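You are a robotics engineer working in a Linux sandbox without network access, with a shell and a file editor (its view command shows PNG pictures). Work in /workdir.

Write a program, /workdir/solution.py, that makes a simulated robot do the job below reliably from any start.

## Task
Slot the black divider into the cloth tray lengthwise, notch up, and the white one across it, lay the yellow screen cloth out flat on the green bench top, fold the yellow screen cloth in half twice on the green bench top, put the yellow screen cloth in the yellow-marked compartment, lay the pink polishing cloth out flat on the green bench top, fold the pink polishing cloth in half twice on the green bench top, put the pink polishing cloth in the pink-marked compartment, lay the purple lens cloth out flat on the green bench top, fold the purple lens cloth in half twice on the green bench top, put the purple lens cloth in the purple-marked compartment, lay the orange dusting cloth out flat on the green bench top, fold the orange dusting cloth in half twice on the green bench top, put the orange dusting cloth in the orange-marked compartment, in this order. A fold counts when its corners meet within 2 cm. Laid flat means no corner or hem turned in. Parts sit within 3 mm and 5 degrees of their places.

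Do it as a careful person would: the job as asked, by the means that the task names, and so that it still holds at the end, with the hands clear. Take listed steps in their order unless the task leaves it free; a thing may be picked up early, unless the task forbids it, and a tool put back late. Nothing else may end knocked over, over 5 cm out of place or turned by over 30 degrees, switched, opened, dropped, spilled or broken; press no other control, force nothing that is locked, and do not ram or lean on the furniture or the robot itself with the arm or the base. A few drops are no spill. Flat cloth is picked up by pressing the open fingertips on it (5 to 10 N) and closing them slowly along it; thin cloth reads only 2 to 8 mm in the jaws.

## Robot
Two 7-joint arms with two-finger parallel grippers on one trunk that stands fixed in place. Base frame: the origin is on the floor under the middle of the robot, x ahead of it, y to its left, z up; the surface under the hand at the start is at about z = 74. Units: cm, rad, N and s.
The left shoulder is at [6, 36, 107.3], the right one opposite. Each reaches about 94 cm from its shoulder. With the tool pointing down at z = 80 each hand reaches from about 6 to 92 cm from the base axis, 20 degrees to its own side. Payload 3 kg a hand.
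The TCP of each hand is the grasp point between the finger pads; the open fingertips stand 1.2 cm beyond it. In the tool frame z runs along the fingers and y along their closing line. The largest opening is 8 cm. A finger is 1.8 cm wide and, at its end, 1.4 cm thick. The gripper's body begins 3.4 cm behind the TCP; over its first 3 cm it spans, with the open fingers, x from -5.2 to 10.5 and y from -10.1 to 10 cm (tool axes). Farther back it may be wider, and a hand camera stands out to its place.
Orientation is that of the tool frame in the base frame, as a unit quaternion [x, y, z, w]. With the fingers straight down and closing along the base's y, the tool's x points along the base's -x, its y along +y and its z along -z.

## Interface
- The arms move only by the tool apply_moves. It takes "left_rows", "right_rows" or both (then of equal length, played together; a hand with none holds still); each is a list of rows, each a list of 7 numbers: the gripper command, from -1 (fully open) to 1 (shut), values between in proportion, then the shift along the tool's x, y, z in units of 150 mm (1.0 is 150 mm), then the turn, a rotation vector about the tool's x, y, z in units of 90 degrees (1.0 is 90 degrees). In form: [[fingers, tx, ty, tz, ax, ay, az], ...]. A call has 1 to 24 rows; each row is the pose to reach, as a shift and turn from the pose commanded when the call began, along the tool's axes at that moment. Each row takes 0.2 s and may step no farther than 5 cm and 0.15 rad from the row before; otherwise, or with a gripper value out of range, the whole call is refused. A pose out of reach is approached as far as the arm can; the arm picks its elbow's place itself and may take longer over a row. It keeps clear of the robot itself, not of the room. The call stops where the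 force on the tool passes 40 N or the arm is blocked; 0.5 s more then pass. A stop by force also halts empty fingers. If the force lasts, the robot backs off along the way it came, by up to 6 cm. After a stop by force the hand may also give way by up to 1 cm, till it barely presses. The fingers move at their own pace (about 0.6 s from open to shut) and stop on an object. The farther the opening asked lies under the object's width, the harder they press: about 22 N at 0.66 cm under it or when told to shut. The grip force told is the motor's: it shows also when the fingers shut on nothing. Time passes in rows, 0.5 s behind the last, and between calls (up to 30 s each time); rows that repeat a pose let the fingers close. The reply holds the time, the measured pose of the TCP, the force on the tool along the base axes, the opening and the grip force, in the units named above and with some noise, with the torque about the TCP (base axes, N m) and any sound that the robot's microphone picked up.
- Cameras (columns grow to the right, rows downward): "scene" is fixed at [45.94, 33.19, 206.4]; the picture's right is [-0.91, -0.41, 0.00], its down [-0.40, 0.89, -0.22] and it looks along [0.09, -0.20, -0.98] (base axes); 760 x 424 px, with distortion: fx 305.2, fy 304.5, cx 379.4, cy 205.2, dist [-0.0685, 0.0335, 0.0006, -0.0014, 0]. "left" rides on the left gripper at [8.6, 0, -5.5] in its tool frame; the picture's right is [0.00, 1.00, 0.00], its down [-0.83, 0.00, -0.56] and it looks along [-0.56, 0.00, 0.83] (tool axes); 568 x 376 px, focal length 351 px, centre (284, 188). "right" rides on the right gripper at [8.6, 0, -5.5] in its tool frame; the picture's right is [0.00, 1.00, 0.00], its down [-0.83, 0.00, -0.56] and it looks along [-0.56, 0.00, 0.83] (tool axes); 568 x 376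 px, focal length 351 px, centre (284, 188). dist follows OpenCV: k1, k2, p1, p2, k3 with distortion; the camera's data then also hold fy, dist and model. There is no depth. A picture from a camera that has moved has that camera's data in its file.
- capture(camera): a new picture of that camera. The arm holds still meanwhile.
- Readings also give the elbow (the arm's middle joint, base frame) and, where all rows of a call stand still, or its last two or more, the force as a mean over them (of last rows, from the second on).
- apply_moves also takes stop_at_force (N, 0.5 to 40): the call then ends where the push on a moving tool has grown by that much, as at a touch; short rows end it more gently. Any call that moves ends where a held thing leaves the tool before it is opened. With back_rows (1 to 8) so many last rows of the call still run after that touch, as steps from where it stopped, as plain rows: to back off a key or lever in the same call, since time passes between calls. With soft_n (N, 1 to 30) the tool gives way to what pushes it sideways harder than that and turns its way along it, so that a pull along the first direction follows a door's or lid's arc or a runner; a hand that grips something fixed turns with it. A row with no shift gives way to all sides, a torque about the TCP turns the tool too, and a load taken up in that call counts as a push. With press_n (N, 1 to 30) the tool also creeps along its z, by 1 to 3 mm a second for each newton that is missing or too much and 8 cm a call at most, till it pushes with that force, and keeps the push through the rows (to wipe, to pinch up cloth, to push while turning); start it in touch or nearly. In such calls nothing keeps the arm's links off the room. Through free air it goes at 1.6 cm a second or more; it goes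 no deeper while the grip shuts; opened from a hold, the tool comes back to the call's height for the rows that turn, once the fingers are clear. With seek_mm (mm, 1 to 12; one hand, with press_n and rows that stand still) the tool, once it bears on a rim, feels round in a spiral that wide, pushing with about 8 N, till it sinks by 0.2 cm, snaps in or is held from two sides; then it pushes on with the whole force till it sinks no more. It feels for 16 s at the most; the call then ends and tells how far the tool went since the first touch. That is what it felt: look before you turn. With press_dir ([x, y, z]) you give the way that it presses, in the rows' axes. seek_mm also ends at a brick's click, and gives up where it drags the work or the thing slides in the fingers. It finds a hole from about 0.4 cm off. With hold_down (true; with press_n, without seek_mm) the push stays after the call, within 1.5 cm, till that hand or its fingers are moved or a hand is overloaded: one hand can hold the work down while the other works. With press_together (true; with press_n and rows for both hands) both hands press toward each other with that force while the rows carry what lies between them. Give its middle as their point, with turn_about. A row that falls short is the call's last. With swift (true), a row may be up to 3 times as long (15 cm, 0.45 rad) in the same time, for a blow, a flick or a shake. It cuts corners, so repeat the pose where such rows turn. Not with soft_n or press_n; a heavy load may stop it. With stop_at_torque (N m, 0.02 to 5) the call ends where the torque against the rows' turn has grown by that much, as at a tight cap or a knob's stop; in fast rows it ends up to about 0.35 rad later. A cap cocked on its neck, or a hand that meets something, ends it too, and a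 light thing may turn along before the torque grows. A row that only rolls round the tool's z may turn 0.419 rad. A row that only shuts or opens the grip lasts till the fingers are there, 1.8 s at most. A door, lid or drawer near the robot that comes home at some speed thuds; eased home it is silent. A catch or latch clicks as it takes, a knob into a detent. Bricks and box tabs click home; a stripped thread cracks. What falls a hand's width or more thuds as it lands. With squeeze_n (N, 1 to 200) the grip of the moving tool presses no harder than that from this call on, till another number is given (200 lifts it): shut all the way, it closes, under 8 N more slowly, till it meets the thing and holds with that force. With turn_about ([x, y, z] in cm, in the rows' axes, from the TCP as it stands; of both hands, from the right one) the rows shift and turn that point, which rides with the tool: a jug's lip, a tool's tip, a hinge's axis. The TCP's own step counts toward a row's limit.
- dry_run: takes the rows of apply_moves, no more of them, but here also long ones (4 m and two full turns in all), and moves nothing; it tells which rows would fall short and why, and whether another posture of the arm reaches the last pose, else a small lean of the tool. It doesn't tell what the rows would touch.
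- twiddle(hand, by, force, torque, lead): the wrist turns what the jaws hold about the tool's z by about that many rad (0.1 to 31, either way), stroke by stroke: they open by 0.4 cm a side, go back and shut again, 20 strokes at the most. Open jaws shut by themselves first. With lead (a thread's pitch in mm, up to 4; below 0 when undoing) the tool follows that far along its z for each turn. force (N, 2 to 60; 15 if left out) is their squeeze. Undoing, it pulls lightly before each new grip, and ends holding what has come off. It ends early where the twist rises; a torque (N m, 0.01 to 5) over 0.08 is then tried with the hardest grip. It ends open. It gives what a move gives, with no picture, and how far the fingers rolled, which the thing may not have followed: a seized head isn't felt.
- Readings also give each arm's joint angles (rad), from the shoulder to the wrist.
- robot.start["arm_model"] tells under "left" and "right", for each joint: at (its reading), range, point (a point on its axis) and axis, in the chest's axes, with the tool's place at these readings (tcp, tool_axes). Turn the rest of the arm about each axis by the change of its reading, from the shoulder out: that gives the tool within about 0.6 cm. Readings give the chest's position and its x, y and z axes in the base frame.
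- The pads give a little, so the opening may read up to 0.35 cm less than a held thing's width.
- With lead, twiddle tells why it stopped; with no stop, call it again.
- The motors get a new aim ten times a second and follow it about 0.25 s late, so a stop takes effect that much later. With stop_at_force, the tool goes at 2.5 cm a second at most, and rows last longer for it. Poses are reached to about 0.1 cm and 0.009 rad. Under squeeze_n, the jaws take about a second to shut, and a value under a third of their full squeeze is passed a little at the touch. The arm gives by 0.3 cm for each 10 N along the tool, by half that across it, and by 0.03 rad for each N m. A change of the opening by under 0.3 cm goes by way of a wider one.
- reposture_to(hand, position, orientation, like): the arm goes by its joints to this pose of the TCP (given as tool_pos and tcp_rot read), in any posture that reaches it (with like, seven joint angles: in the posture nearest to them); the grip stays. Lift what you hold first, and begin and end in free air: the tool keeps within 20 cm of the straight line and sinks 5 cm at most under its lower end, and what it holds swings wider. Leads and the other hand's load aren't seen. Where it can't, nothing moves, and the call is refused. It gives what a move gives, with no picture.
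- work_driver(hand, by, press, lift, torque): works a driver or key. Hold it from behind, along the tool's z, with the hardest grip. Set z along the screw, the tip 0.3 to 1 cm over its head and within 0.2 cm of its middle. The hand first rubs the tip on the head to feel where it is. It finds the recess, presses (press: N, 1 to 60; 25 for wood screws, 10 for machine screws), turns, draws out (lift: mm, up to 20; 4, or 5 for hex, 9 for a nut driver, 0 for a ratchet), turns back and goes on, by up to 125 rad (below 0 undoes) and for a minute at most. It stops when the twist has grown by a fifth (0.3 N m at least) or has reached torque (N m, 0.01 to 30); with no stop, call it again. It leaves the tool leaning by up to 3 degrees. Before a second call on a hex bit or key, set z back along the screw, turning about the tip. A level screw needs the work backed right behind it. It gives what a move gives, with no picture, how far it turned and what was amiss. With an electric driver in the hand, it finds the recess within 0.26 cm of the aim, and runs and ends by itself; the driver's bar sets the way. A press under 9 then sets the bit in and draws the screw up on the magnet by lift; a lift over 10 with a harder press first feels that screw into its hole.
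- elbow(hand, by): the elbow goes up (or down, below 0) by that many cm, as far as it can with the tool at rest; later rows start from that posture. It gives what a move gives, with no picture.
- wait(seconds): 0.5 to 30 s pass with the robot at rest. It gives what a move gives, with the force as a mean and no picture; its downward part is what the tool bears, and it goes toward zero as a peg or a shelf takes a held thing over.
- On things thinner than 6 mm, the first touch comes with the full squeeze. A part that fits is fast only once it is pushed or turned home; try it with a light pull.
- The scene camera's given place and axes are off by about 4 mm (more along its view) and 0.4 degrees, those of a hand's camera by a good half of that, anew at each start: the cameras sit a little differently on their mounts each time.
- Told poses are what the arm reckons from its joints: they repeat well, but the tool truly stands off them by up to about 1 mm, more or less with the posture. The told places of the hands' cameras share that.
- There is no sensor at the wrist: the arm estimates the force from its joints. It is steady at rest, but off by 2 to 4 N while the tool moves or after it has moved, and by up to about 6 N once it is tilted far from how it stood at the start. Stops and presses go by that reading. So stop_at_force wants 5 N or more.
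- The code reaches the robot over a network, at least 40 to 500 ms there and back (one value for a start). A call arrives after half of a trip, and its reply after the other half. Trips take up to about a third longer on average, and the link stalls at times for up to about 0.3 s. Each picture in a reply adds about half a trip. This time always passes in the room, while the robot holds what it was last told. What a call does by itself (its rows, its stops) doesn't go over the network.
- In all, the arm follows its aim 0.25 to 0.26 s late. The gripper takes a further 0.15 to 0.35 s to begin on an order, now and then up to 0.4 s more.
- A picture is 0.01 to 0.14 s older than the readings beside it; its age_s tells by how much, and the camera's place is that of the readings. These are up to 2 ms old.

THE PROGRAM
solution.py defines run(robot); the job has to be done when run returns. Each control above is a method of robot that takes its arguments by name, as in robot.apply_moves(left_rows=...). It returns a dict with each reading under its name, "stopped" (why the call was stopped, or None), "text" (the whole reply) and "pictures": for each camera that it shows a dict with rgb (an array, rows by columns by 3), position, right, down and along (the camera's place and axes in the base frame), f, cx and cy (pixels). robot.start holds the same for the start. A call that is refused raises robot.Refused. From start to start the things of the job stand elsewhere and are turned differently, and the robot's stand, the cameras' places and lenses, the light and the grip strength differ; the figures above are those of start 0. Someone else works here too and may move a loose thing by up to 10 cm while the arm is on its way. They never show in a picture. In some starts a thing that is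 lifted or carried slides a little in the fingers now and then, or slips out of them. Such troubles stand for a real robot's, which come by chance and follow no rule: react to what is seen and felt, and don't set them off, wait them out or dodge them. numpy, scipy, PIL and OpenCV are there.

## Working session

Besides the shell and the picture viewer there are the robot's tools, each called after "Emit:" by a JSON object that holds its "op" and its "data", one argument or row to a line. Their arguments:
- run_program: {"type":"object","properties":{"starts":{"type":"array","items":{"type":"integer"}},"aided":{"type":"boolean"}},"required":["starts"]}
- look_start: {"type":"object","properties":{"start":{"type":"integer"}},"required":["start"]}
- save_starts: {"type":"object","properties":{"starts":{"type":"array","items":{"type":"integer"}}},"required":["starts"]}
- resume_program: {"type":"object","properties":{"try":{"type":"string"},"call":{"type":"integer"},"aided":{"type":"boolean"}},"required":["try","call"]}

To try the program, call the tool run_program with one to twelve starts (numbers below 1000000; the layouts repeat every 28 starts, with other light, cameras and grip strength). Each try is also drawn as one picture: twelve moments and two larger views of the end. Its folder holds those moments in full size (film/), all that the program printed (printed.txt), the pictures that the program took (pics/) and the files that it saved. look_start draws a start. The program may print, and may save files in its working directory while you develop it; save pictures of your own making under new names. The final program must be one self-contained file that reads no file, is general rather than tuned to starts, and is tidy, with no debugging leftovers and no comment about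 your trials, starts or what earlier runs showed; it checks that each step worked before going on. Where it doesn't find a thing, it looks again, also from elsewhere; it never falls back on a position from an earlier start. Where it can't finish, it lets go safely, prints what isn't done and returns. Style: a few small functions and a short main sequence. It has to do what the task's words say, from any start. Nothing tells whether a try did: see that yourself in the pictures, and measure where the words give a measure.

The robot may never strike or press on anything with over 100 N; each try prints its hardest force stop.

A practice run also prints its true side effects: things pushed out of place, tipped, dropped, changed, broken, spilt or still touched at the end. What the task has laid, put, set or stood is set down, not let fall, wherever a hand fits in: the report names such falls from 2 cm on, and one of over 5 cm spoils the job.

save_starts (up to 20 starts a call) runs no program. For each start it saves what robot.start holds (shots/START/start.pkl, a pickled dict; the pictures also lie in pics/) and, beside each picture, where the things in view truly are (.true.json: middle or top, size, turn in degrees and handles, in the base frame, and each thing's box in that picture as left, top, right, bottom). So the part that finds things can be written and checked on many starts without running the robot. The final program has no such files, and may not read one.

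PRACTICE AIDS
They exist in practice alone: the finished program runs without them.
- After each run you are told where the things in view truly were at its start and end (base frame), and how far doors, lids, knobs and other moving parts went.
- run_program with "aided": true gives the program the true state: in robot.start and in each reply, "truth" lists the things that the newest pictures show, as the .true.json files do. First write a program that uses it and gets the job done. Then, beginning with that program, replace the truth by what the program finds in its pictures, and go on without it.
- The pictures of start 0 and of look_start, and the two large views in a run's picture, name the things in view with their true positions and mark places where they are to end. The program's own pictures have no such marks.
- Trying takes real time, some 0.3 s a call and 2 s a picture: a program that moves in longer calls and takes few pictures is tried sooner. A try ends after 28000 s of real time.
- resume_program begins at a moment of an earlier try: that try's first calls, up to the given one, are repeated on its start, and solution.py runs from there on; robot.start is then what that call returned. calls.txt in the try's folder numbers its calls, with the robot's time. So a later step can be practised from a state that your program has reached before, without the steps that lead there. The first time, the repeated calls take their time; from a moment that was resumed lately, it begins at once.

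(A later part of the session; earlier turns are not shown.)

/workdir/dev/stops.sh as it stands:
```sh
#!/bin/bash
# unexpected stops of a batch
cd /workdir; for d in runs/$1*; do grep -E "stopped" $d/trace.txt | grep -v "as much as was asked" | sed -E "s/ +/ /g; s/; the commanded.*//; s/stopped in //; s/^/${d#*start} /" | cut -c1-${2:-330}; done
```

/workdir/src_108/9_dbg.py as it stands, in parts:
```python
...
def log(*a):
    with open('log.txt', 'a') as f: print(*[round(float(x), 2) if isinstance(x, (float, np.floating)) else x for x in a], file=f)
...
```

Emit:
{"op": "run_program", "data": {
  "starts": [124,125,126,127,128,129,130,131,145,147,148,151],
  "aided": true
}}

```text
start 124: the program ran to its end; ended at 618 s after 223 calls; force stops 0; side effects: none; picture: runs/108_start124/film.png
truly, at the start (base frame, cm): black divider middle [68.8, -0.4, 76.5], turned -89.0 degrees; white divider middle [74.0, -0.3, 76.5], turned -89.0 degrees; yellow screen cloth middle [35.2, 27.4, 75.7], its own corners [[38.9, 26.5, 74.1], [34.3, 35.1, 74.1], [31.3, 21.8, 74.6], [36.6, 16.1, 74.2]], 22% lying open; green bench top top [63.0, 2.5, 74.0], turned 90.0 degrees; yellow-marked compartment top [36.3, -22.8, 74.4], turned -90.0 degrees; pink polishing cloth middle [37.8, 51.6, 75.8], its own corners [[39.9, 44.9, 74.1], [32.3, 53.0, 74.1], [33.4, 63.5, 74.1], [42.4, 48.2, 74.2]], 38% lying open; pink-marked compartment top [53.7, -22.8, 74.4], turned -90.0 degrees; purple lens cloth middle [63.2, 50.4, 75.3], its own corners [[65.5, 53.7, 74.1], [60.1, 61.3, 74.1], [49.9, 46.6, 74.1], [62.9, 42.6, 74.1]], 43% lying open; orange dusting cloth middle [66.4, 24.8, 75.4], its own corners [[63.5, 17.2, 74.4], [58.8, 23.2, 74.1], [59.0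, 36.1, 74.6], [78.7, 28.7, 74.2]], 43% lying open; orange-marked compartment top [53.7, -39.2, 74.4], turned -90.0 degrees; cloth tray middle [45.0, -31.0, 76.0], turned -90.0 degrees; divider stand middle [71.4, -0.4, 75.0], turned -89.0 degrees
truly, at the end (base frame, cm): black divider middle [44.9, -31.2, 76.1], turned 180.0 degrees; white divider middle [44.9, -31.2, 76.1], turned -90.0 degrees; yellow screen cloth middle [47.7, 5.0, 74.3], its own corners [[57.3, -4.1, 75.6], [57.8, -3.6, 74.7], [34.5, 3.5, 74.1], [34.1, 3.6, 75.4]], 50% lying open; green bench top top [63.0, 2.5, 74.0], turned 90.0 degrees; yellow-marked compartment top [36.2, -22.9, 74.4], turned -90.0 degrees; pink polishing cloth middle [37.8, 51.6, 75.8], its own corners [[39.9, 44.9, 74.1], [32.3, 53.0, 74.1], [33.4, 63.5, 74.1], [42.4, 48.2, 74.2]], 38% lying open; pink-marked compartment top [53.6, -23.0, 74.4], turned -90.0 degrees; purple lens cloth middle [63.2, 50.4, 75.3], its own corners [[65.5, 53.7, 74.1], [60.1, 61.3, 74.1], [49.9, 46.6, 74.1], [62.9, 42.6, 74.1]], 43% lying open; purple-marked compartment top [36.2, -39.3, 74.4], turned -90.0 degrees; orange dusting cloth middle [81.4, 33.9, 75.9], its own corners [[80.5, 26.8, 74.1], [73.2, 33.9, 74.1], [76.5, 33.4, 74.1], [86.0, 33.0, 74.1]], 22% lying open; orange-marked compartment top [53.6, -39.4, 74.4], turned -90.0 degrees; black lead middle [56.9, -71.7, 74.3]; black test plug middle [68.4, -67.7, 74.5], turned -90.0 degrees; black test plug middle [68.4, -75.7, 74.5], turned -90.0 degrees; cloth tray middle [44.9, -31.2, 76.0], turned -90.0 degrees; red lead middle [56.9, -87.7, 74.3]
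Stopped because the cloth is not in the fingers. Not done: the yellow cloth

start 125: the program ran to its end; ended at 292 s after 128 calls; force stops 0; side effects: none; picture: runs/108_start125/film.png
truly, at the start (base frame, cm): black divider middle [67.4, -5.9, 76.5], turned -87.0 degrees; white divider middle [72.6, -5.6, 76.5], turned -87.0 degrees; yellow screen cloth middle [35.2, 27.4, 75.7], its own corners [[38.9, 26.5, 74.1], [34.3, 35.1, 74.1], [31.3, 21.8, 74.6], [36.6, 16.1, 74.2]], 22% lying open; green bench top top [63.0, 2.5, 74.0], turned 90.0 degrees; yellow-marked compartment top [36.3, -22.8, 74.4], turned -90.0 degrees; pink polishing cloth middle [37.8, 51.6, 75.8], its own corners [[39.9, 44.9, 74.1], [32.3, 53.0, 74.1], [33.4, 63.5, 74.1], [42.4, 48.2, 74.2]], 38% lying open; pink-marked compartment top [53.7, -22.8, 74.4], turned -90.0 degrees; purple lens cloth middle [60.4, 44.5, 75.6], its own corners [[63.0, 49.0, 74.1], [56.1, 53.9, 74.1], [46.1, 44.6, 74.7], [59.6, 39.3, 74.8]], 45% lying open; orange dusting cloth middle [61.1, 22.0, 75.8], its own corners [[57.9, 16.4, 74.1], [53.4, 22.8, 74.1], [56.4, 34.0, 74.2], [73.3, 21.7, 74.1]], 38% lying open; orange-marked compartment top [53.7, -39.2, 74.4], turned -90.0 degrees; cloth tray middle [45.0, -31.0, 76.0], turned -90.0 degrees; divider stand middle [70.0, -5.7, 75.0], turned -87.0 degrees
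truly, at the end (base frame, cm): black divider middle [44.8, -31.5, 76.1], turned 180.0 degrees; white divider middle [44.8, -31.5, 76.1], turned -90.0 degrees; yellow screen cloth middle [50.1, 9.2, 76.1], its own corners [[47.0, 8.8, 74.1], [53.8, 15.4, 74.1], [48.5, 16.2, 74.1], [49.8, 9.8, 74.2]], 23% lying open; green bench top top [63.0, 2.5, 74.0], turned 90.0 degrees; yellow-marked compartment top [36.1, -23.2, 74.4], turned -90.0 degrees; pink polishing cloth middle [37.8, 51.6, 75.8], its own corners [[39.9, 44.9, 74.1], [32.3, 53.0, 74.1], [33.4, 63.5, 74.1], [42.4, 48.2, 74.2]], 38% lying open; pink-marked compartment top [53.5, -23.2, 74.4], turned -90.0 degrees; purple lens cloth middle [60.4, 44.5, 75.6], its own corners [[63.0, 49.0, 74.1], [56.1, 53.9, 74.1], [46.1, 44.6, 74.7], [59.6, 39.3, 74.8]], 45% lying open; purple-marked compartment top [36.1, -39.6, 74.4], turned -90.0 degrees; orange dusting cloth middle [81.7, 34.0, 76.3], its own corners [[81.3, 33.2, 74.1], [73.5, 35.1, 74.1], [77.4, 37.3, 74.1], [86.8, 30.0, 74.1]], 19% lying open; orange-marked compartment top [53.5, -39.6, 74.4], turned -90.0 degrees; black lead middle [56.9, -71.7, 74.3]; black test plug middle [68.4, -67.7, 74.5], turned -90.0 degrees; black test plug middle [68.4, -75.7, 74.5], turned -90.0 degrees; cloth tray middle [44.8, -31.4, 76.0], turned -90.0 degrees; red lead middle [56.9, -87.7, 74.3]
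Stopped because the cloth is not in the fingers. Not done: the yellow cloth

start 126: the program ran to its end; ended at 696 s after 251 calls; force stops 0; side effects: none; picture: runs/108_start126/film.png
truly, at the start (base frame, cm): black divider middle [69.3, 8.2, 76.5], turned -101.0 degrees; white divider middle [74.5, 7.2, 76.5], turned -101.0 degrees; yellow screen cloth middle [35.2, 32.4, 75.7], its own corners [[38.9, 31.5, 74.1], [34.3, 40.1, 74.1], [31.3, 26.8, 74.6], [36.6, 21.1, 74.2]], 22% lying open; green bench top top [63.0, 7.5, 74.0], turned 90.0 degrees; yellow-marked compartment top [36.3, -17.8, 74.4], turned -90.0 degrees; pink polishing cloth middle [37.9, 56.6, 75.8], its own corners [[39.9, 49.9, 74.1], [32.4, 58.0, 74.1], [33.5, 68.5, 74.1], [42.5, 53.2, 74.2]], 38% lying open; pink-marked compartment top [53.7, -17.8, 74.4], turned -90.0 degrees; purple lens cloth middle [55.9, 50.3, 75.9], its own corners [[57.0, 53.6, 74.1], [51.0, 59.1, 74.1], [52.3, 55.1, 75.9], [54.9, 42.6, 74.1]], 31% lying open; purple-marked compartment top [36.3, -34.2, 74.4], turned -90.0 degrees; orange dusting cloth middle [66.0, 30.4, 75.5], its own corners [[63.2, 23.3, 74.1], [57.9, 29.6, 74.1], [59.2, 41.0, 74.5], [77.8, 33.1, 74.2]], 40% lying open; orange-marked compartment top [53.7, -34.2, 74.4], turned -90.0 degrees; cloth tray middle [45.0, -26.0, 76.0], turned -90.0 degrees; divider stand middle [71.9, 7.7, 75.0], turned -101.0 degrees
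truly, at the end (base frame, cm): black divider middle [44.3, -25.7, 76.1], turned 0.0 degrees; white divider middle [44.3, -25.7, 76.1], turned -90.0 degrees; yellow screen cloth middle [44.9, 13.5, 74.2], its own corners [[32.4, 1.5, 74.1], [35.9, 24.6, 75.0], [57.1, 26.0, 74.1], [57.1, 0.9, 74.1]], 96% lying open; green bench top top [63.0, 7.5, 74.0], turned 90.0 degrees; yellow-marked compartment top [35.7, -17.5, 74.4], turned -90.0 degrees; pink polishing cloth middle [37.9, 56.6, 75.8], its own corners [[39.9, 49.9, 74.1], [32.4, 58.0, 74.1], [33.5, 68.5, 74.1], [42.5, 53.2, 74.2]], 38% lying open; pink-marked compartment top [53.1, -17.6, 74.4], turned -90.0 degrees; purple lens cloth middle [55.9, 50.3, 75.9], its own corners [[57.0, 53.6, 74.1], [51.0, 59.1, 74.1], [52.3, 55.1, 75.9], [54.9, 42.6, 74.1]], 31% lying open; purple-marked compartment top [35.6, -33.9, 74.4], turned -90.0 degrees; orange dusting cloth middle [81.0, 39.6, 76.0], its own corners [[78.1, 37.6, 74.1], [72.7, 39.0, 74.1], [77.3, 43.7, 74.2], [84.8, 37.9, 74.1]], 20% lying open; orange-marked compartment top [53.0, -34.0, 74.4], turned -90.0 degrees; black lead middle [56.9, -66.7, 74.3]; black test plug middle [68.4, -62.7, 74.5], turned -90.0 degrees; black test plug middle [68.4, -70.8, 74.5], turned -90.0 degrees; red lead middle [56.9, -82.7, 74.3]; red test plug middle [68.4, -78.7, 74.5], turned -90.0 degrees
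Stopped because the cloth does not lie flat. Not done: the yellow cloth

start 127: the program ran to its end; ended at 685 s after 255 calls; force stops 0; side effects: none; picture: runs/108_start127/film.png
truly, at the start (base frame, cm): black divider middle [69.1, 6.1, 76.5], turned -99.0 degrees; white divider middle [74.2, 5.2, 76.5], turned -99.0 degrees; yellow screen cloth middle [35.2, 32.4, 75.7], its own corners [[38.9, 31.5, 74.1], [34.3, 40.1, 74.1], [31.3, 26.8, 74.6], [36.6, 21.1, 74.2]], 22% lying open; green bench top top [63.0, 7.5, 74.0], turned 90.0 degrees; yellow-marked compartment top [36.3, -17.8, 74.4], turned -90.0 degrees; pink polishing cloth middle [37.8, 56.6, 75.8], its own corners [[39.9, 49.9, 74.1], [32.3, 58.0, 74.1], [33.4, 68.5, 74.1], [42.4, 53.2, 74.2]], 38% lying open; pink-marked compartment top [53.7, -17.8, 74.4], turned -90.0 degrees; purple lens cloth middle [61.7, 57.4, 75.5], its own corners [[63.1, 62.0, 74.1], [58.1, 66.2, 74.1], [49.4, 61.2, 75.6], [59.7, 52.2, 74.6]], 40% lying open; purple-marked compartment top [36.3, -34.2, 74.4], turned -90.0 degrees; orange dusting cloth middle [64.6, 32.9, 75.8], its own corners [[62.9, 26.4, 74.1], [56.6, 32.9, 74.1], [56.9, 42.5, 74.2], [76.5, 36.6, 74.1]], 40% lying open; orange-marked compartment top [53.7, -34.2, 74.4], turned -90.0 degrees; divider stand middle [71.7, 5.6, 75.0], turned -99.0 degrees; cloth tray middle [45.0, -26.0, 76.0], turned -90.0 degrees
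truly, at the end (base frame, cm): black divider middle [44.9, -25.9, 76.1], turned 0.0 degrees; white divider middle [44.9, -25.9, 76.1], turned -90.0 degrees; yellow screen cloth middle [46.9, 10.4, 74.3], its own corners [[56.5, 1.1, 74.3], [33.5, 8.6, 74.1], [33.5, 8.2, 74.7], [56.9, 1.7, 75.6]], 51% lying open; green bench top top [63.0, 7.5, 74.0], turned 90.0 degrees; yellow-marked compartment top [36.2, -17.6, 74.4], turned -90.0 degrees; pink polishing cloth middle [37.8, 56.6, 75.8], its own corners [[39.9, 49.9, 74.1], [32.3, 58.0, 74.1], [33.4, 68.5, 74.1], [42.4, 53.2, 74.2]], 38% lying open; pink-marked compartment top [53.6, -17.6, 74.4], turned -90.0 degrees; purple lens cloth middle [61.7, 57.4, 75.5], its own corners [[63.1, 62.0, 74.1], [58.1, 66.2, 74.1], [49.4, 61.2, 75.6], [59.7, 52.2, 74.6]], 40% lying open; purple-marked compartment top [36.2, -34.0, 74.4], turned -90.0 degrees; orange dusting cloth middle [80.8, 39.9, 76.5], its own corners [[76.5, 38.6, 74.1], [74.6, 41.1, 74.1], [76.9, 44.5, 74.1], [87.5, 39.8, 74.4]], 22% lying open; orange-marked compartment top [53.6, -34.0, 74.4], turned -90.0 degrees; black lead middle [56.9, -66.7, 74.3]; black test plug middle [68.4, -62.7, 74.5], turned -90.0 degrees; black test plug middle [68.4, -70.7, 74.5], turned -90.0 degrees; red lead middle [56.9, -82.7, 74.3]; red test plug middle [68.4, -78.7, 74.5], turned -90.0 degrees
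Stopped because the cloth is not in the fingers. Not done: the yellow cloth

start 128: the program ran to its end; ended at 543 s after 235 calls; force stops 0; side effects: none; picture: runs/108_start128/film.png
truly, at the start (base frame, cm): black divider middle [69.1, -14.9, 76.5], turned -101.0 degrees; white divider middle [74.2, -15.8, 76.5], turned -101.0 degrees; yellow screen cloth middle [35.2, 17.4, 75.7], its own corners [[38.9, 16.5, 74.1], [34.3, 25.1, 74.1], [31.3, 11.8, 74.6], [36.6, 6.1, 74.2]], 22% lying open; green bench top top [63.0, -7.5, 74.0], turned 90.0 degrees; pink polishing cloth middle [37.8, 41.6, 75.8], its own corners [[39.9, 34.9, 74.1], [32.4, 43.0, 74.1], [33.5, 53.5, 74.1], [42.5, 38.2, 74.2]], 38% lying open; pink-marked compartment top [53.7, -32.8, 74.4], turned -90.0 degrees; purple lens cloth middle [55.6, 33.9, 75.7], its own corners [[57.7, 36.4, 74.1], [49.7, 42.3, 74.1], [43.3, 33.8, 75.8], [56.0, 25.4, 74.1]], 40% lying open; purple-marked compartment top [36.3, -49.2, 74.4], turned -90.0 degrees; orange dusting cloth middle [61.0, 9.1, 75.7], its own corners [[57.3, 2.8, 74.2], [53.6, 11.3, 74.1], [57.6, 21.2, 74.3], [73.2, 8.3, 74.1]], 39% lying open; orange-marked compartment top [53.7, -49.2, 74.4], turned -90.0 degrees; cloth tray middle [45.0, -41.0, 76.0], turned -90.0 degrees; divider stand middle [71.7, -15.3, 75.0], turned -101.0 degrees
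truly, at the end (base frame, cm): black divider middle [45.0, -41.0, 76.1], turned -180.0 degrees; white divider middle [45.0, -41.0, 76.1], turned -90.0 degrees; yellow screen cloth middle [36.6, -33.2, 75.8], its own corners [[31.8, -28.9, 74.5], [29.3, -28.0, 76.9], [35.5, -43.2, 75.7], [33.0, -27.5, 74.5]], 30% lying open; green bench top top [63.0, -7.5, 74.0], turned 90.0 degrees; yellow-marked compartment top [36.3, -32.8, 74.4], turned -90.0 degrees; pink polishing cloth middle [37.8, 41.6, 75.8], its own corners [[39.9, 34.9, 74.1], [32.4, 43.0, 74.1], [33.5, 53.5, 74.1], [42.5, 38.2, 74.2]], 38% lying open; pink-marked compartment top [53.7, -32.8, 74.4], turned -90.0 degrees; purple lens cloth middle [55.6, 33.9, 75.7], its own corners [[57.7, 36.4, 74.1], [49.7, 42.3, 74.1], [43.3, 33.8, 75.8], [56.0, 25.4, 74.1]], 40% lying open; purple-marked compartment top [36.3, -49.2, 74.4], turned -90.0 degrees; orange dusting cloth middle [82.3, 24.3, 76.7], its own corners [[79.4, 22.5, 75.1], [73.6, 24.9, 74.1], [80.7, 28.1, 74.3], [86.3, 23.8, 74.5]], 21% lying open; orange-marked compartment top [53.7, -49.2, 74.4], turned -90.0 degrees; cloth tray middle [45.0, -41.0, 76.0], turned -90.0 degrees; divider stand middle [71.8, -15.4, 75.0], turned -101.0 degrees
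Stopped because the cloth does not lie folded in its compartment. Not done: the yellow cloth

start 129: the program ran to its end; ended at 554 s after 220 calls; force stops 0; side effects: none; picture: runs/108_start129/film.png
truly, at the start (base frame, cm): black divider middle [68.6, -7.5, 76.5], turned -95.0 degrees; white divider middle [73.8, -8.0, 76.5], turned -95.0 degrees; yellow screen cloth middle [35.2, 27.4, 75.7], its own corners [[38.9, 26.5, 74.1], [34.3, 35.1, 74.1], [31.3, 21.8, 74.6], [36.6, 16.1, 74.2]], 22% lying open; green bench top top [63.0, 2.5, 74.0], turned 90.0 degrees; yellow-marked compartment top [36.3, -22.8, 74.4], turned -90.0 degrees; pink polishing cloth middle [37.8, 51.6, 75.8], its own corners [[39.9, 44.9, 74.1], [32.3, 53.0, 74.1], [33.4, 63.5, 74.1], [42.4, 48.2, 74.2]], 38% lying open; pink-marked compartment top [53.7, -22.8, 74.4], turned -90.0 degrees; purple lens cloth middle [60.6, 54.3, 75.7], its own corners [[62.8, 56.2, 74.1], [56.8, 64.9, 75.6], [55.6, 56.0, 76.1], [62.6, 47.1, 74.1]], 36% lying open; orange dusting cloth middle [63.6, 23.3, 75.4], its own corners [[61.2, 16.2, 74.3], [57.1, 21.6, 74.1], [53.0, 31.2, 74.2], [75.2, 29.0, 74.1]], 42% lying open; orange-marked compartment top [53.7, -39.2, 74.4], turned -90.0 degrees; cloth tray middle [45.0, -31.0, 76.0], turned -90.0 degrees; divider stand middle [71.2, -7.8, 75.0], turned -95.0 degrees
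truly, at the end (base frame, cm): black divider middle [44.7, -30.9, 76.1], turned 180.0 degrees; white divider middle [44.7, -30.9, 76.1], turned -90.0 degrees; yellow screen cloth middle [40.4, 7.0, 74.6], its own corners [[33.3, 2.8, 76.1], [32.2, 4.3, 74.3], [34.6, 2.9, 74.3], [35.3, 3.9, 74.1]], 29% lying open; green bench top top [63.0, 2.5, 74.0], turned 90.0 degrees; yellow-marked compartment top [36.0, -22.7, 74.4], turned -90.0 degrees; pink polishing cloth middle [37.8, 51.6, 75.8], its own corners [[39.9, 44.9, 74.1], [32.3, 53.0, 74.1], [33.4, 63.5, 74.1], [42.4, 48.2, 74.2]], 38% lying open; pink-marked compartment top [53.4, -22.7, 74.4], turned -90.0 degrees; purple lens cloth middle [60.6, 54.3, 75.7], its own corners [[62.8, 56.2, 74.1], [56.8, 64.9, 75.6], [55.6, 56.0, 76.1], [62.6, 47.1, 74.1]], 36% lying open; purple-marked compartment top [36.0, -39.1, 74.4], turned -90.0 degrees; orange dusting cloth middle [82.0, 35.0, 75.8], its own corners [[78.7, 29.2, 76.9], [75.0, 35.3, 74.5], [75.5, 36.4, 74.1], [87.0, 40.2, 74.4]], 22% lying open; orange-marked compartment top [53.4, -39.1, 74.4], turned -90.0 degrees; black lead middle [56.9, -71.7, 74.3]; black test plug middle [68.4, -67.7, 74.5], turned -90.0 degrees; black test plug middle [68.4, -75.7, 74.5], turned -90.0 degrees; cloth tray middle [44.7, -30.9, 76.0], turned -90.0 degrees; red lead middle [56.9, -87.7, 74.3]
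Stopped because the four corners cannot be taken together. Not done: the yellow cloth

start 130: the program ran to its end; ended at 498 s after 202 calls; force stops 0; side effects: none; picture: runs/108_start130/film.png
truly, at the start (base frame, cm): black divider middle [69.1, 0.1, 76.5], turned -89.0 degrees; white divider middle [74.3, 0.2, 76.5], turned -89.0 degrees; yellow screen cloth middle [35.2, 27.4, 75.7], its own corners [[38.9, 26.5, 74.1], [34.3, 35.1, 74.1], [31.3, 21.8, 74.6], [36.6, 16.1, 74.2]], 22% lying open; green bench top top [63.0, 2.5, 74.0], turned 90.0 degrees; yellow-marked compartment top [36.3, -22.8, 74.4], turned -90.0 degrees; pink polishing cloth middle [37.8, 51.6, 75.8], its own corners [[39.9, 44.9, 74.1], [32.3, 53.0, 74.1], [33.4, 63.5, 74.1], [42.4, 48.2, 74.2]], 38% lying open; pink-marked compartment top [53.7, -22.8, 74.4], turned -90.0 degrees; purple lens cloth middle [60.4, 42.5, 75.6], its own corners [[61.5, 46.2, 74.1], [56.6, 52.4, 74.1], [48.1, 43.2, 76.4], [60.0, 34.3, 74.1]], 40% lying open; purple-marked compartment top [36.3, -39.2, 74.4], turned -90.0 degrees; orange dusting cloth middle [61.2, 21.3, 75.8], its own corners [[58.0, 14.6, 74.1], [53.6, 20.3, 74.1], [51.2, 26.7, 74.4], [70.6, 29.2, 74.1]], 36% lying open; orange-marked compartment top [53.7, -39.2, 74.4], turned -90.0 degrees; cloth tray middle [45.0, -31.0, 76.0], turned -90.0 degrees; divider stand middle [71.7, 0.2, 75.0], turned -89.0 degrees
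truly, at the end (base frame, cm): black divider middle [44.8, -30.9, 76.1], turned -180.0 degrees; white divider middle [44.8, -30.9, 76.1], turned -90.0 degrees; yellow screen cloth middle [47.1, 5.5, 74.4], its own corners [[57.3, -2.8, 74.6], [55.3, -2.6, 75.3], [33.8, 5.6, 75.5], [34.1, 4.4, 74.1]], 49% lying open; green bench top top [63.0, 2.5, 74.0], turned 90.0 degrees; yellow-marked compartment top [36.1, -22.8, 74.4], turned -90.0 degrees; pink polishing cloth middle [37.8, 51.6, 75.8], its own corners [[39.9, 44.9, 74.1], [32.3, 53.0, 74.1], [33.4, 63.5, 74.1], [42.4, 48.2, 74.2]], 38% lying open; pink-marked compartment top [53.5, -22.7, 74.4], turned -90.0 degrees; purple lens cloth middle [60.4, 42.5, 75.6], its own corners [[61.5, 46.2, 74.1], [56.6, 52.4, 74.1], [48.1, 43.2, 76.4], [60.0, 34.3, 74.1]], 40% lying open; purple-marked compartment top [36.2, -39.2, 74.4], turned -90.0 degrees; orange dusting cloth middle [82.5, 35.2, 76.4], its own corners [[76.0, 32.1, 74.9], [74.9, 36.3, 75.0], [75.0, 34.2, 74.3], [85.8, 35.5, 74.1]], 25% lying open; orange-marked compartment top [53.6, -39.1, 74.4], turned -90.0 degrees; black lead middle [56.9, -71.7, 74.3]; black test plug middle [68.4, -67.7, 74.5], turned -90.0 degrees; black test plug middle [68.4, -75.7, 74.5], turned -90.0 degrees; cloth tray middle [44.8, -31.0, 76.0], turned -90.0 degrees; red lead middle [56.9, -87.7, 74.3]
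Stopped because the cloth is not in the fingers. Not done: the yellow cloth

start 131: the program ran to its end; ended at 611 s after 240 calls; force stops 0; side effects: none; picture: runs/108_start131/film.png
truly, at the start (base frame, cm): black divider middle [68.6, -3.6, 76.5], turned -93.0 degrees; white divider middle [73.8, -3.9, 76.5], turned -93.0 degrees; yellow screen cloth middle [35.2, 27.4, 75.7], its own corners [[38.9, 26.5, 74.1], [34.3, 35.1, 74.1], [31.3, 21.8, 74.6], [36.6, 16.1, 74.2]], 22% lying open; green bench top top [63.0, 2.5, 74.0], turned 90.0 degrees; yellow-marked compartment top [36.3, -22.8, 74.4], turned -90.0 degrees; pink polishing cloth middle [37.8, 51.6, 75.8], its own corners [[39.9, 44.9, 74.1], [32.3, 53.0, 74.1], [33.4, 63.5, 74.1], [42.4, 48.2, 74.2]], 38% lying open; pink-marked compartment top [53.7, -22.8, 74.4], turned -90.0 degrees; purple lens cloth middle [62.4, 44.0, 75.4], its own corners [[65.2, 47.1, 74.1], [59.4, 55.2, 74.1], [48.5, 43.3, 75.0], [60.9, 37.1, 74.1]], 44% lying open; orange dusting cloth middle [60.2, 23.6, 75.6], its own corners [[55.0, 17.9, 74.2], [52.4, 25.4, 74.1], [58.6, 36.2, 74.6], [72.7, 22.1, 74.1]], 39% lying open; orange-marked compartment top [53.7, -39.2, 74.4], turned -90.0 degrees; cloth tray middle [45.0, -31.0, 76.0], turned -90.0 degrees; divider stand middle [71.2, -3.8, 75.0], turned -93.0 degrees
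truly, at the end (base frame, cm): black divider middle [44.0, -31.0, 76.1], turned -180.0 degrees; white divider middle [44.0, -31.0, 76.1], turned -90.0 degrees; yellow screen cloth middle [41.2, 8.0, 74.9], its own corners [[41.6, 2.4, 74.1], [55.9, 3.4, 75.3], [34.0, -3.9, 76.4], [37.0, 19.0, 74.1]], 51% lying open; green bench top top [63.0, 2.5, 74.0], turned 90.0 degrees; yellow-marked compartment top [35.3, -22.8, 74.4], turned -90.0 degrees; pink polishing cloth middle [37.8, 51.6, 75.8], its own corners [[39.9, 44.9, 74.1], [32.3, 53.0, 74.1], [33.4, 63.5, 74.1], [42.4, 48.2, 74.2]], 38% lying open; pink-marked compartment top [52.7, -22.8, 74.4], turned -90.0 degrees; purple lens cloth middle [69.5, 38.0, 74.9], its own corners [[61.8, 34.0, 74.1], [59.8, 45.2, 74.1], [67.4, 31.4, 75.6], [79.7, 41.6, 77.2]], 35% lying open; purple-marked compartment top [35.4, -39.2, 74.4], turned -90.0 degrees; orange dusting cloth middle [82.3, 36.0, 76.2], its own corners [[77.5, 33.0, 74.1], [73.6, 38.1, 75.6], [79.1, 42.2, 76.8], [87.3, 34.7, 74.1]], 24% lying open; orange-marked compartment top [52.8, -39.2, 74.4], turned -90.0 degrees; black lead middle [56.9, -71.7, 74.3]; black test plug middle [68.4, -67.7, 74.5], turned -90.0 degrees; black test plug middle [68.4, -75.7, 74.5], turned -90.0 degrees; cloth tray middle [44.0, -31.0, 76.0], turned -90.0 degrees; red lead middle [56.9, -87.7, 74.3]
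Stopped because the cloth does not lie flat. Not done: the yellow cloth

start 145: the program ran to its end; ended at 646 s after 260 calls; force stops 0; side effects: none; picture: runs/108_start145/film.png
truly, at the start (base frame, cm): black divider middle [69.4, -4.3, 76.5], turned -103.0 degrees; white divider middle [74.4, -5.5, 76.5], turned -103.0 degrees; yellow screen cloth middle [35.2, 27.4, 75.7], its own corners [[38.9, 26.5, 74.1], [34.3, 35.1, 74.1], [31.3, 21.8, 74.6], [36.6, 16.1, 74.2]], 22% lying open; green bench top top [63.0, 2.5, 74.0], turned 90.0 degrees; yellow-marked compartment top [36.3, -22.8, 74.4], turned -90.0 degrees; pink polishing cloth middle [37.8, 51.6, 75.8], its own corners [[39.9, 44.9, 74.1], [32.3, 53.0, 74.1], [33.4, 63.5, 74.1], [42.4, 48.2, 74.2]], 38% lying open; pink-marked compartment top [53.7, -22.8, 74.4], turned -90.0 degrees; purple lens cloth middle [52.4, 43.6, 75.6], its own corners [[55.1, 48.5, 74.1], [48.2, 53.1, 74.1], [39.7, 45.4, 75.0], [52.1, 38.1, 74.1]], 40% lying open; purple-marked compartment top [36.3, -39.2, 74.4], turned -90.0 degrees; orange dusting cloth middle [66.5, 27.7, 75.6], its own corners [[64.0, 20.5, 75.3], [59.5, 25.8, 74.1], [61.6, 40.3, 74.2], [78.2, 27.8, 74.1]], 41% lying open; orange-marked compartment top [53.7, -39.2, 74.4], turned -90.0 degrees; cloth tray middle [45.0, -31.0, 76.0], turned -90.0 degrees; divider stand middle [71.9, -4.9, 75.0], turned -103.0 degrees
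truly, at the end (base frame, cm): black divider middle [45.1, -31.4, 76.1], turned 180.0 degrees; white divider middle [45.1, -31.4, 76.1], turned -90.0 degrees; yellow screen cloth middle [36.8, -25.2, 76.1], its own corners [[31.4, -17.6, 74.5], [31.8, -19.1, 74.5], [38.0, -36.3, 76.4], [30.5, -17.9, 75.1]], 30% lying open; green bench top top [63.0, 2.5, 74.0], turned 90.0 degrees; yellow-marked compartment top [36.4, -23.1, 74.4], turned -90.0 degrees; pink polishing cloth middle [37.8, 51.6, 75.8], its own corners [[39.9, 44.9, 74.1], [32.3, 53.0, 74.1], [33.4, 63.5, 74.1], [42.4, 48.2, 74.2]], 38% lying open; pink-marked compartment top [53.8, -23.2, 74.4], turned -90.0 degrees; purple lens cloth middle [52.4, 43.6, 75.6], its own corners [[55.1, 48.5, 74.1], [48.2, 53.1, 74.1], [39.7, 45.4, 75.0], [52.1, 38.1, 74.1]], 40% lying open; purple-marked compartment top [36.4, -39.5, 74.4], turned -90.0 degrees; orange dusting cloth middle [81.6, 34.5, 76.0], its own corners [[85.8, 27.7, 76.0], [73.6, 30.7, 74.1], [78.9, 38.7, 74.2], [87.2, 35.4, 74.1]], 26% lying open; orange-marked compartment top [53.8, -39.6, 74.4], turned -90.0 degrees; black lead middle [56.9, -71.7, 74.3]; black test plug middle [68.4, -67.7, 74.5], turned -90.0 degrees; cloth tray middle [45.1, -31.3, 76.0], turned -90.0 degrees; black test plug middle [68.4, -75.7, 74.5], turned -90.0 degrees; red lead middle [56.9, -87.7, 74.3]
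Stopped because the cloth does not lie folded in its compartment. Not done: the yellow cloth

start 147: the program ran to its end; ended at 152 s after 73 calls; force stops 0; side effects: none; picture: runs/108_start147/film.png
truly, at the start (base frame, cm): black divider middle [69.5, -14.5, 76.5], turned -73.0 degrees; white divider middle [74.5, -13.0, 76.5], turned -73.0 degrees; yellow screen cloth middle [35.2, 17.4, 75.7], its own corners [[38.9, 16.5, 74.1], [34.3, 25.1, 74.1], [31.3, 11.8, 74.6], [36.6, 6.1, 74.2]], 22% lying open; green bench top top [63.0, -7.5, 74.0], turned 90.0 degrees; yellow-marked compartment top [36.3, -32.8, 74.4], turned -90.0 degrees; pink polishing cloth middle [37.8, 41.6, 75.8], its own corners [[39.9, 34.9, 74.1], [32.4, 43.0, 74.1], [33.5, 53.5, 74.1], [42.5, 38.2, 74.2]], 38% lying open; pink-marked compartment top [53.7, -32.8, 74.4], turned -90.0 degrees; purple lens cloth middle [59.7, 46.0, 76.4], its own corners [[62.0, 47.2, 74.1], [55.9, 52.2, 74.1], [51.4, 52.6, 74.1], [59.9, 38.8, 74.3]], 25% lying open; purple-marked compartment top [36.3, -49.2, 74.4], turned -90.0 degrees; orange dusting cloth middle [65.0, 13.2, 75.7], its own corners [[63.7, 7.3, 74.1], [56.7, 11.0, 74.1], [54.9, 20.0, 75.3], [77.3, 18.4, 74.1]], 41% lying open; orange-marked compartment top [53.7, -49.2, 74.4], turned -90.0 degrees; cloth tray middle [45.0, -41.0, 76.0], turned -90.0 degrees; divider stand middle [72.0, -13.7, 75.0], turned -73.0 degrees
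truly, at the end (base frame, cm): black divider middle [44.5, -41.0, 76.1], turned -180.0 degrees; white divider middle [76.7, -11.8, 75.5], turned -50.0 degrees; yellow screen cloth middle [35.2, 17.4, 75.7], its own corners [[38.9, 16.5, 74.1], [34.3, 25.1, 74.1], [31.3, 11.8, 74.6], [36.6, 6.1, 74.2]], 22% lying open; green bench top top [63.0, -7.5, 74.0], turned 90.0 degrees; yellow-marked compartment top [35.9, -32.9, 74.4], turned -90.0 degrees; pink polishing cloth middle [37.8, 41.6, 75.8], its own corners [[39.9, 34.9, 74.1], [32.4, 43.0, 74.1], [33.5, 53.5, 74.1], [42.5, 38.2, 74.2]], 38% lying open; pink-marked compartment top [53.3, -32.8, 74.4], turned -90.0 degrees; purple lens cloth middle [59.7, 46.0, 76.4], its own corners [[62.0, 47.2, 74.1], [55.9, 52.2, 74.1], [51.4, 52.6, 74.1], [59.9, 38.8, 74.3]], 25% lying open; purple-marked compartment top [35.9, -49.3, 74.4], turned -90.0 degrees; orange dusting cloth middle [79.4, 25.8, 76.2], its own corners [[77.6, 22.2, 74.1], [73.1, 21.5, 74.1], [72.0, 26.5, 74.3], [87.7, 29.0, 74.1]], 23% lying open; orange-marked compartment top [53.3, -49.2, 74.4], turned -90.0 degrees; cloth tray middle [44.6, -41.1, 76.0], turned -90.0 degrees; black lead middle [56.9, -81.7, 74.3]
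Stopped because the white divider is not in the fingers. Not done: the white divider, the yellow cloth

start 148: the program ran to its end; ended at 578 s after 218 calls; force stops 0; side effects: none; picture: runs/108_start148/film.png
truly, at the start (base frame, cm): black divider middle [67.5, -9.4, 76.5], turned -81.0 degrees; white divider middle [72.6, -8.6, 76.5], turned -81.0 degrees; yellow screen cloth middle [35.2, 17.4, 75.7], its own corners [[38.9, 16.5, 74.1], [34.3, 25.1, 74.1], [31.3, 11.8, 74.6], [36.6, 6.1, 74.2]], 22% lying open; green bench top top [63.0, -7.5, 74.0], turned 90.0 degrees; yellow-marked compartment top [36.3, -32.8, 74.4], turned -90.0 degrees; pink polishing cloth middle [37.8, 41.6, 75.8], its own corners [[39.9, 34.9, 74.1], [32.4, 43.0, 74.1], [33.5, 53.5, 74.1], [42.5, 38.2, 74.2]], 38% lying open; pink-marked compartment top [53.7, -32.8, 74.4], turned -90.0 degrees; purple lens cloth middle [63.9, 36.4, 75.4], its own corners [[66.7, 40.6, 74.1], [60.8, 47.6, 74.1], [50.8, 36.5, 74.8], [63.3, 30.4, 74.1]], 45% lying open; purple-marked compartment top [36.3, -49.2, 74.4], turned -90.0 degrees; orange dusting cloth middle [64.0, 14.7, 75.7], its own corners [[60.4, 7.8, 74.2], [55.9, 14.6, 74.1], [61.3, 15.4, 76.6], [76.2, 17.7, 74.1]], 35% lying open; orange-marked compartment top [53.7, -49.2, 74.4], turned -90.0 degrees; cloth tray middle [45.0, -41.0, 76.0], turned -90.0 degrees; divider stand middle [70.0, -9.0, 75.0], turned -81.0 degrees
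truly, at the end (base frame, cm): black divider middle [45.0, -40.9, 76.1], turned -180.0 degrees; white divider middle [45.0, -40.9, 76.1], turned -90.0 degrees; yellow screen cloth middle [34.2, -34.0, 75.8], its own corners [[32.5, -24.9, 75.8], [28.1, -28.0, 75.8], [27.9, -42.6, 77.6], [29.9, -29.1, 74.5]], 30% lying open; green bench top top [63.0, -7.5, 74.0], turned 90.0 degrees; yellow-marked compartment top [36.3, -32.8, 74.4], turned -90.0 degrees; pink polishing cloth middle [37.8, 41.6, 75.8], its own corners [[39.9, 34.9, 74.1], [32.4, 43.0, 74.1], [33.5, 53.5, 74.1], [42.5, 38.2, 74.2]], 38% lying open; pink-marked compartment top [53.7, -32.8, 74.4], turned -90.0 degrees; purple lens cloth middle [63.9, 36.4, 75.4], its own corners [[66.7, 40.6, 74.1], [60.8, 47.6, 74.1], [50.8, 36.5, 74.8], [63.3, 30.4, 74.1]], 45% lying open; purple-marked compartment top [36.3, -49.2, 74.4], turned -90.0 degrees; orange dusting cloth middle [78.2, 23.8, 76.0], its own corners [[72.4, 17.4, 75.0], [70.8, 27.1, 74.2], [76.8, 25.1, 74.1], [83.8, 23.8, 74.1]], 24% lying open; orange-marked compartment top [53.7, -49.2, 74.4], turned -90.0 degrees; cloth tray middle [45.0, -41.0, 76.0], turned -90.0 degrees; black lead middle [56.9, -81.7, 74.3]; black test plug middle [68.4, -77.7, 74.5], turned -90.0 degrees
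Stopped because the cloth does not lie folded in its compartment. Not done: the yellow cloth

start 151: the program ran to its end; ended at 563 s after 234 calls; force stops 0; side effects: none; picture: runs/108_start151/film.png
truly, at the start (base frame, cm): black divider middle [68.0, 3.0, 76.5], turned -92.0 degrees; white divider middle [73.2, 2.8, 76.5], turned -92.0 degrees; yellow screen cloth middle [35.2, 27.4, 75.7], its own corners [[38.9, 26.5, 74.1], [34.3, 35.1, 74.1], [31.3, 21.8, 74.6], [36.6, 16.1, 74.2]], 22% lying open; green bench top top [63.0, 2.5, 74.0], turned 90.0 degrees; yellow-marked compartment top [36.3, -22.8, 74.4], turned -90.0 degrees; pink polishing cloth middle [37.9, 51.6, 75.8], its own corners [[39.9, 44.9, 74.1], [32.4, 53.0, 74.1], [33.5, 63.5, 74.1], [42.5, 48.2, 74.2]], 38% lying open; pink-marked compartment top [53.7, -22.8, 74.4], turned -90.0 degrees; purple lens cloth middle [61.7, 46.5, 75.5], its own corners [[64.1, 49.2, 74.1], [57.7, 56.2, 74.1], [48.3, 46.4, 75.8], [61.2, 37.8, 74.1]], 42% lying open; purple-marked compartment top [36.3, -39.2, 74.4], turned -90.0 degrees; orange dusting cloth middle [64.0, 24.7, 75.8], its own corners [[61.3, 17.8, 74.3], [56.0, 23.3, 74.1], [62.6, 23.0, 77.3], [74.7, 26.7, 74.2]], 30% lying open; orange-marked compartment top [53.7, -39.2, 74.4], turned -90.0 degrees; divider stand middle [70.6, 2.9, 75.0], turned -92.0 degrees; cloth tray middle [45.0, -31.0, 76.0], turned -90.0 degrees
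truly, at the end (base frame, cm): black divider middle [44.8, -31.0, 76.1], turned -180.0 degrees; white divider middle [44.8, -30.9, 76.1], turned -90.0 degrees; yellow screen cloth middle [36.0, -23.7, 75.8], its own corners [[29.6, -17.1, 74.5], [31.9, -18.4, 74.5], [33.1, -33.5, 77.6], [29.1, -17.7, 74.5]], 30% lying open; green bench top top [63.0, 2.5, 74.0], turned 90.0 degrees; yellow-marked compartment top [36.1, -22.8, 74.4], turned -90.0 degrees; pink polishing cloth middle [37.9, 51.6, 75.8], its own corners [[39.9, 44.9, 74.1], [32.4, 53.0, 74.1], [33.5, 63.5, 74.1], [42.5, 48.2, 74.2]], 38% lying open; pink-marked compartment top [53.5, -22.8, 74.4], turned -90.0 degrees; purple lens cloth middle [61.7, 46.5, 75.5], its own corners [[64.1, 49.2, 74.1], [57.7, 56.2, 74.1], [48.3, 46.4, 75.8], [61.2, 37.8, 74.1]], 42% lying open; purple-marked compartment top [36.1, -39.2, 74.4], turned -90.0 degrees; orange dusting cloth middle [80.0, 33.2, 76.0], its own corners [[78.6, 32.3, 74.1], [74.1, 33.2, 74.3], [75.9, 36.3, 74.1], [82.8, 30.7, 74.3]], 21% lying open; orange-marked compartment top [53.5, -39.2, 74.4], turned -90.0 degrees; black lead middle [56.9, -71.7, 74.3]; black test plug middle [68.4, -67.7, 74.5], turned -90.0 degrees; black test plug middle [68.4, -75.8, 74.5], turned -90.0 degrees; cloth tray middle [44.8, -31.0, 76.0], turned -90.0 degrees; red lead middle [56.9, -87.7, 74.3]
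Stopped because the cloth does not lie folded in its compartment. Not done: the yellow cloth
```

```bash
cd /workdir; cat > dev/flow.sh <<'E'
#!/bin/bash
cd /workdir; for d in runs/$1*; do echo -n "== ${d#*start}: "; grep -E "^  hang |MISHAP|DONE|survey|hem flaw|shape|Error|SOUND.*thud" $d/log.txt | sed -E 's/ +/ /g; s/ hang (.)[a-z]* t [0-9.]+ low -([0-9]+).*/\1\2/; s/ hem flaw ([0-9.inf]+).*/h\1/; s/ survey [a-z]+ ([a-z0-9]+) t ([0-9]+)[.0-9]* area ([0-9False]+).* ([0-9.]+) ?\]$/ \1@\2 a\3 d\4/; s/ survey [a-z]+ ([a-z0-9]+) t ([0-9]+)[.0-9]* area ([0-9False]+).*/ \1@\2 a\3/; s/ shape .* blunt ([-0-9.]+) ragged ([0-9.]+)/b\1r\2/; s/\(.([a-z]+).,\)//' | cut -c1-70 | tr '\n' ' '; echo; done
E
bash dev/flow.sh 108; bash dev/stops.sh 108 260 | grep -v "held thing"
```

```text
== 124: DONE black 122.6 DONE white 199.7 h16.8 l25 r31  lay@317 a318 d34.8 h25.3 l24 r30  lay@423 a367 d32.8 h0.9  lay@477 a597 d35.3  lay@521 a614 d35.7 b0.14r0.33  f1@558 a315 d25.3 b0.35r0.29 MISHAP 608.9  the cloth is not in the fingers 
== 125: DONE black 107.9 DONE white 164.9 h16.2 l28 r33 r34 MISHAP 277.1  the cloth is not in the fingers 
== 126: DONE black 139.4 DONE white 217.2 h17.2 l27 r30  lay@328 a363 d33.6 h29.6 l24 r21 l33  lay@491 a351 d34.4 h4.9  lay@534 a494 d34.3 h0.9  lay@587 a605 d35.2  lay@633 a619 d35.4 b1.47r1.01 h4.7  lay@688 a591 d34.8 MISHAP 688.4  the cloth does not lie flat 
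== 127: DONE black 168.1 DONE white 225.6 h16.2 l28 r30  lay@352 a279 d34.1 h6.5  lay@392 a571 d34.2  lay@434 a596 d35.8 b0.47r0.67 h1.4  lay@472 a547 d34.6  lay@515 a588 d35.8 b0.38r0.75 h1.2  lay@552 a601 d35.4  lay@591 a613 d36. b0.15r0.41  f1@627 a317 d25.4 b0.27r0.21 MISHAP 675.2  the cloth is not in the fingers 
== 128: DONE black 103.5 DONE white 144.9 h16.5 l15 r29  lay@234 a311 d29.4 h4.1  lay@267 a304 d29.1 h2.9  lay@308 a611 d35.3  lay@345 a616 d35.5 b0.38r0.22  f1@381 a315 d25.3 b0.32r0.22  f2@447 a167 d1.9 b0.68r0.57  f2@472 a164 d1.9 b0.64r0.53  in@540 a122 d16.5 b0.48r3.67 MISHAP 540.0  the cloth does not lie folded in its compartment 
== 129: DONE black 117.9 DONE white 158.1 h15.7 l26 r31  lay@273 a316 d33.3 h6.4  lay@316 a591 d35.1  lay@359 a609 d35.6 b0.45r0.69  f1@393 a313 d25.2 b0.39r0.40  f2@466 a154 d2.5 b0.90r0.98  f2@492 a155 d2.3 b1.13r1.11 MISHAP 546.3  the four corners cannot be taken together 
== 130: DONE black 112.7 DONE white 154.3 h16.8 l30  lay@226 a218 d30.1 h8.9 l32 l32  lay@312 a380 d32.3 h2.7  lay@353 a587 d34.  lay@396 a621 d34.7 b0.42r0.34  f1@431 a318 d26.1 b0.70r0.66 MISHAP 490.1  the cloth is not in the fingers 
== 131: DONE black 114.5 DONE white 235.1 h16.4 l27 l27 r29  lay@375 a316 d33. h5.3  lay@407 a322 d32.5 h28.0 l26 l26 r29  lay@529 a295 d30.2 h8.2  lay@565 a268 d28.3 h6.8  lay@604 a315 d24.5 MISHAP 604.1  the cloth does not lie flat 
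== 145: DONE black 113.6 DONE white 170.8 h17.6 l29 l29 l29  lay@289 a228 d30.8 h5.2 l28 r30  lay@388 a275 d32.4 h4.4  lay@428 a579 d34.2  lay@468 a603 d35.4 b0.35r0.46  f1@503 a311 d25.2 b0.39r0.30  f2@574 a157 d1.3 b0.29r0.22  f2@599 a160 d1.3 b0.40r0.30  in@639 a199 d19.9 b1.44r2.33 MISHAP 639.6  the cloth does not lie folded in its compartment 
== 147: DONE black 126.0 MISHAP 145.8  the white divider is not in the fingers 
== 148: DONE black 123.5 DONE white 167.4 h17.0 l17 r30  lay@277 a298 d30.6 h1.9  lay@323 a617 d35.4  lay@366 a622 d35.7 b0.19r0.38  f1@404 a317 d25.4 b0.20r0.16  f2@483 a151 d3.9 b1.02r1.21  f2@508 a159 d4.1 b1.38r1.24  in@570 a214 d18.4 b2.67r3.51 MISHAP 570.9  the cloth does not lie folded in its compartment 
== 151: DONE black 106.6 DONE white 145.6 h16.5 l29  lay@214 a236 d33. h7.8 l26 r29  lay@314 a413 d33.7 h4.2  lay@355 a603 d34.9  lay@392 a615 d35.6 b0.27r0.34  f1@426 a319 d25.3 b0.34r0.22  f2@494 a161 d1. b0.39r0.25  f2@521 a164 d1. b0.39r0.29  in@557 a186 d17.1 b1.77r3.46 MISHAP 557.8  the cloth does not lie folded in its compartment 
```

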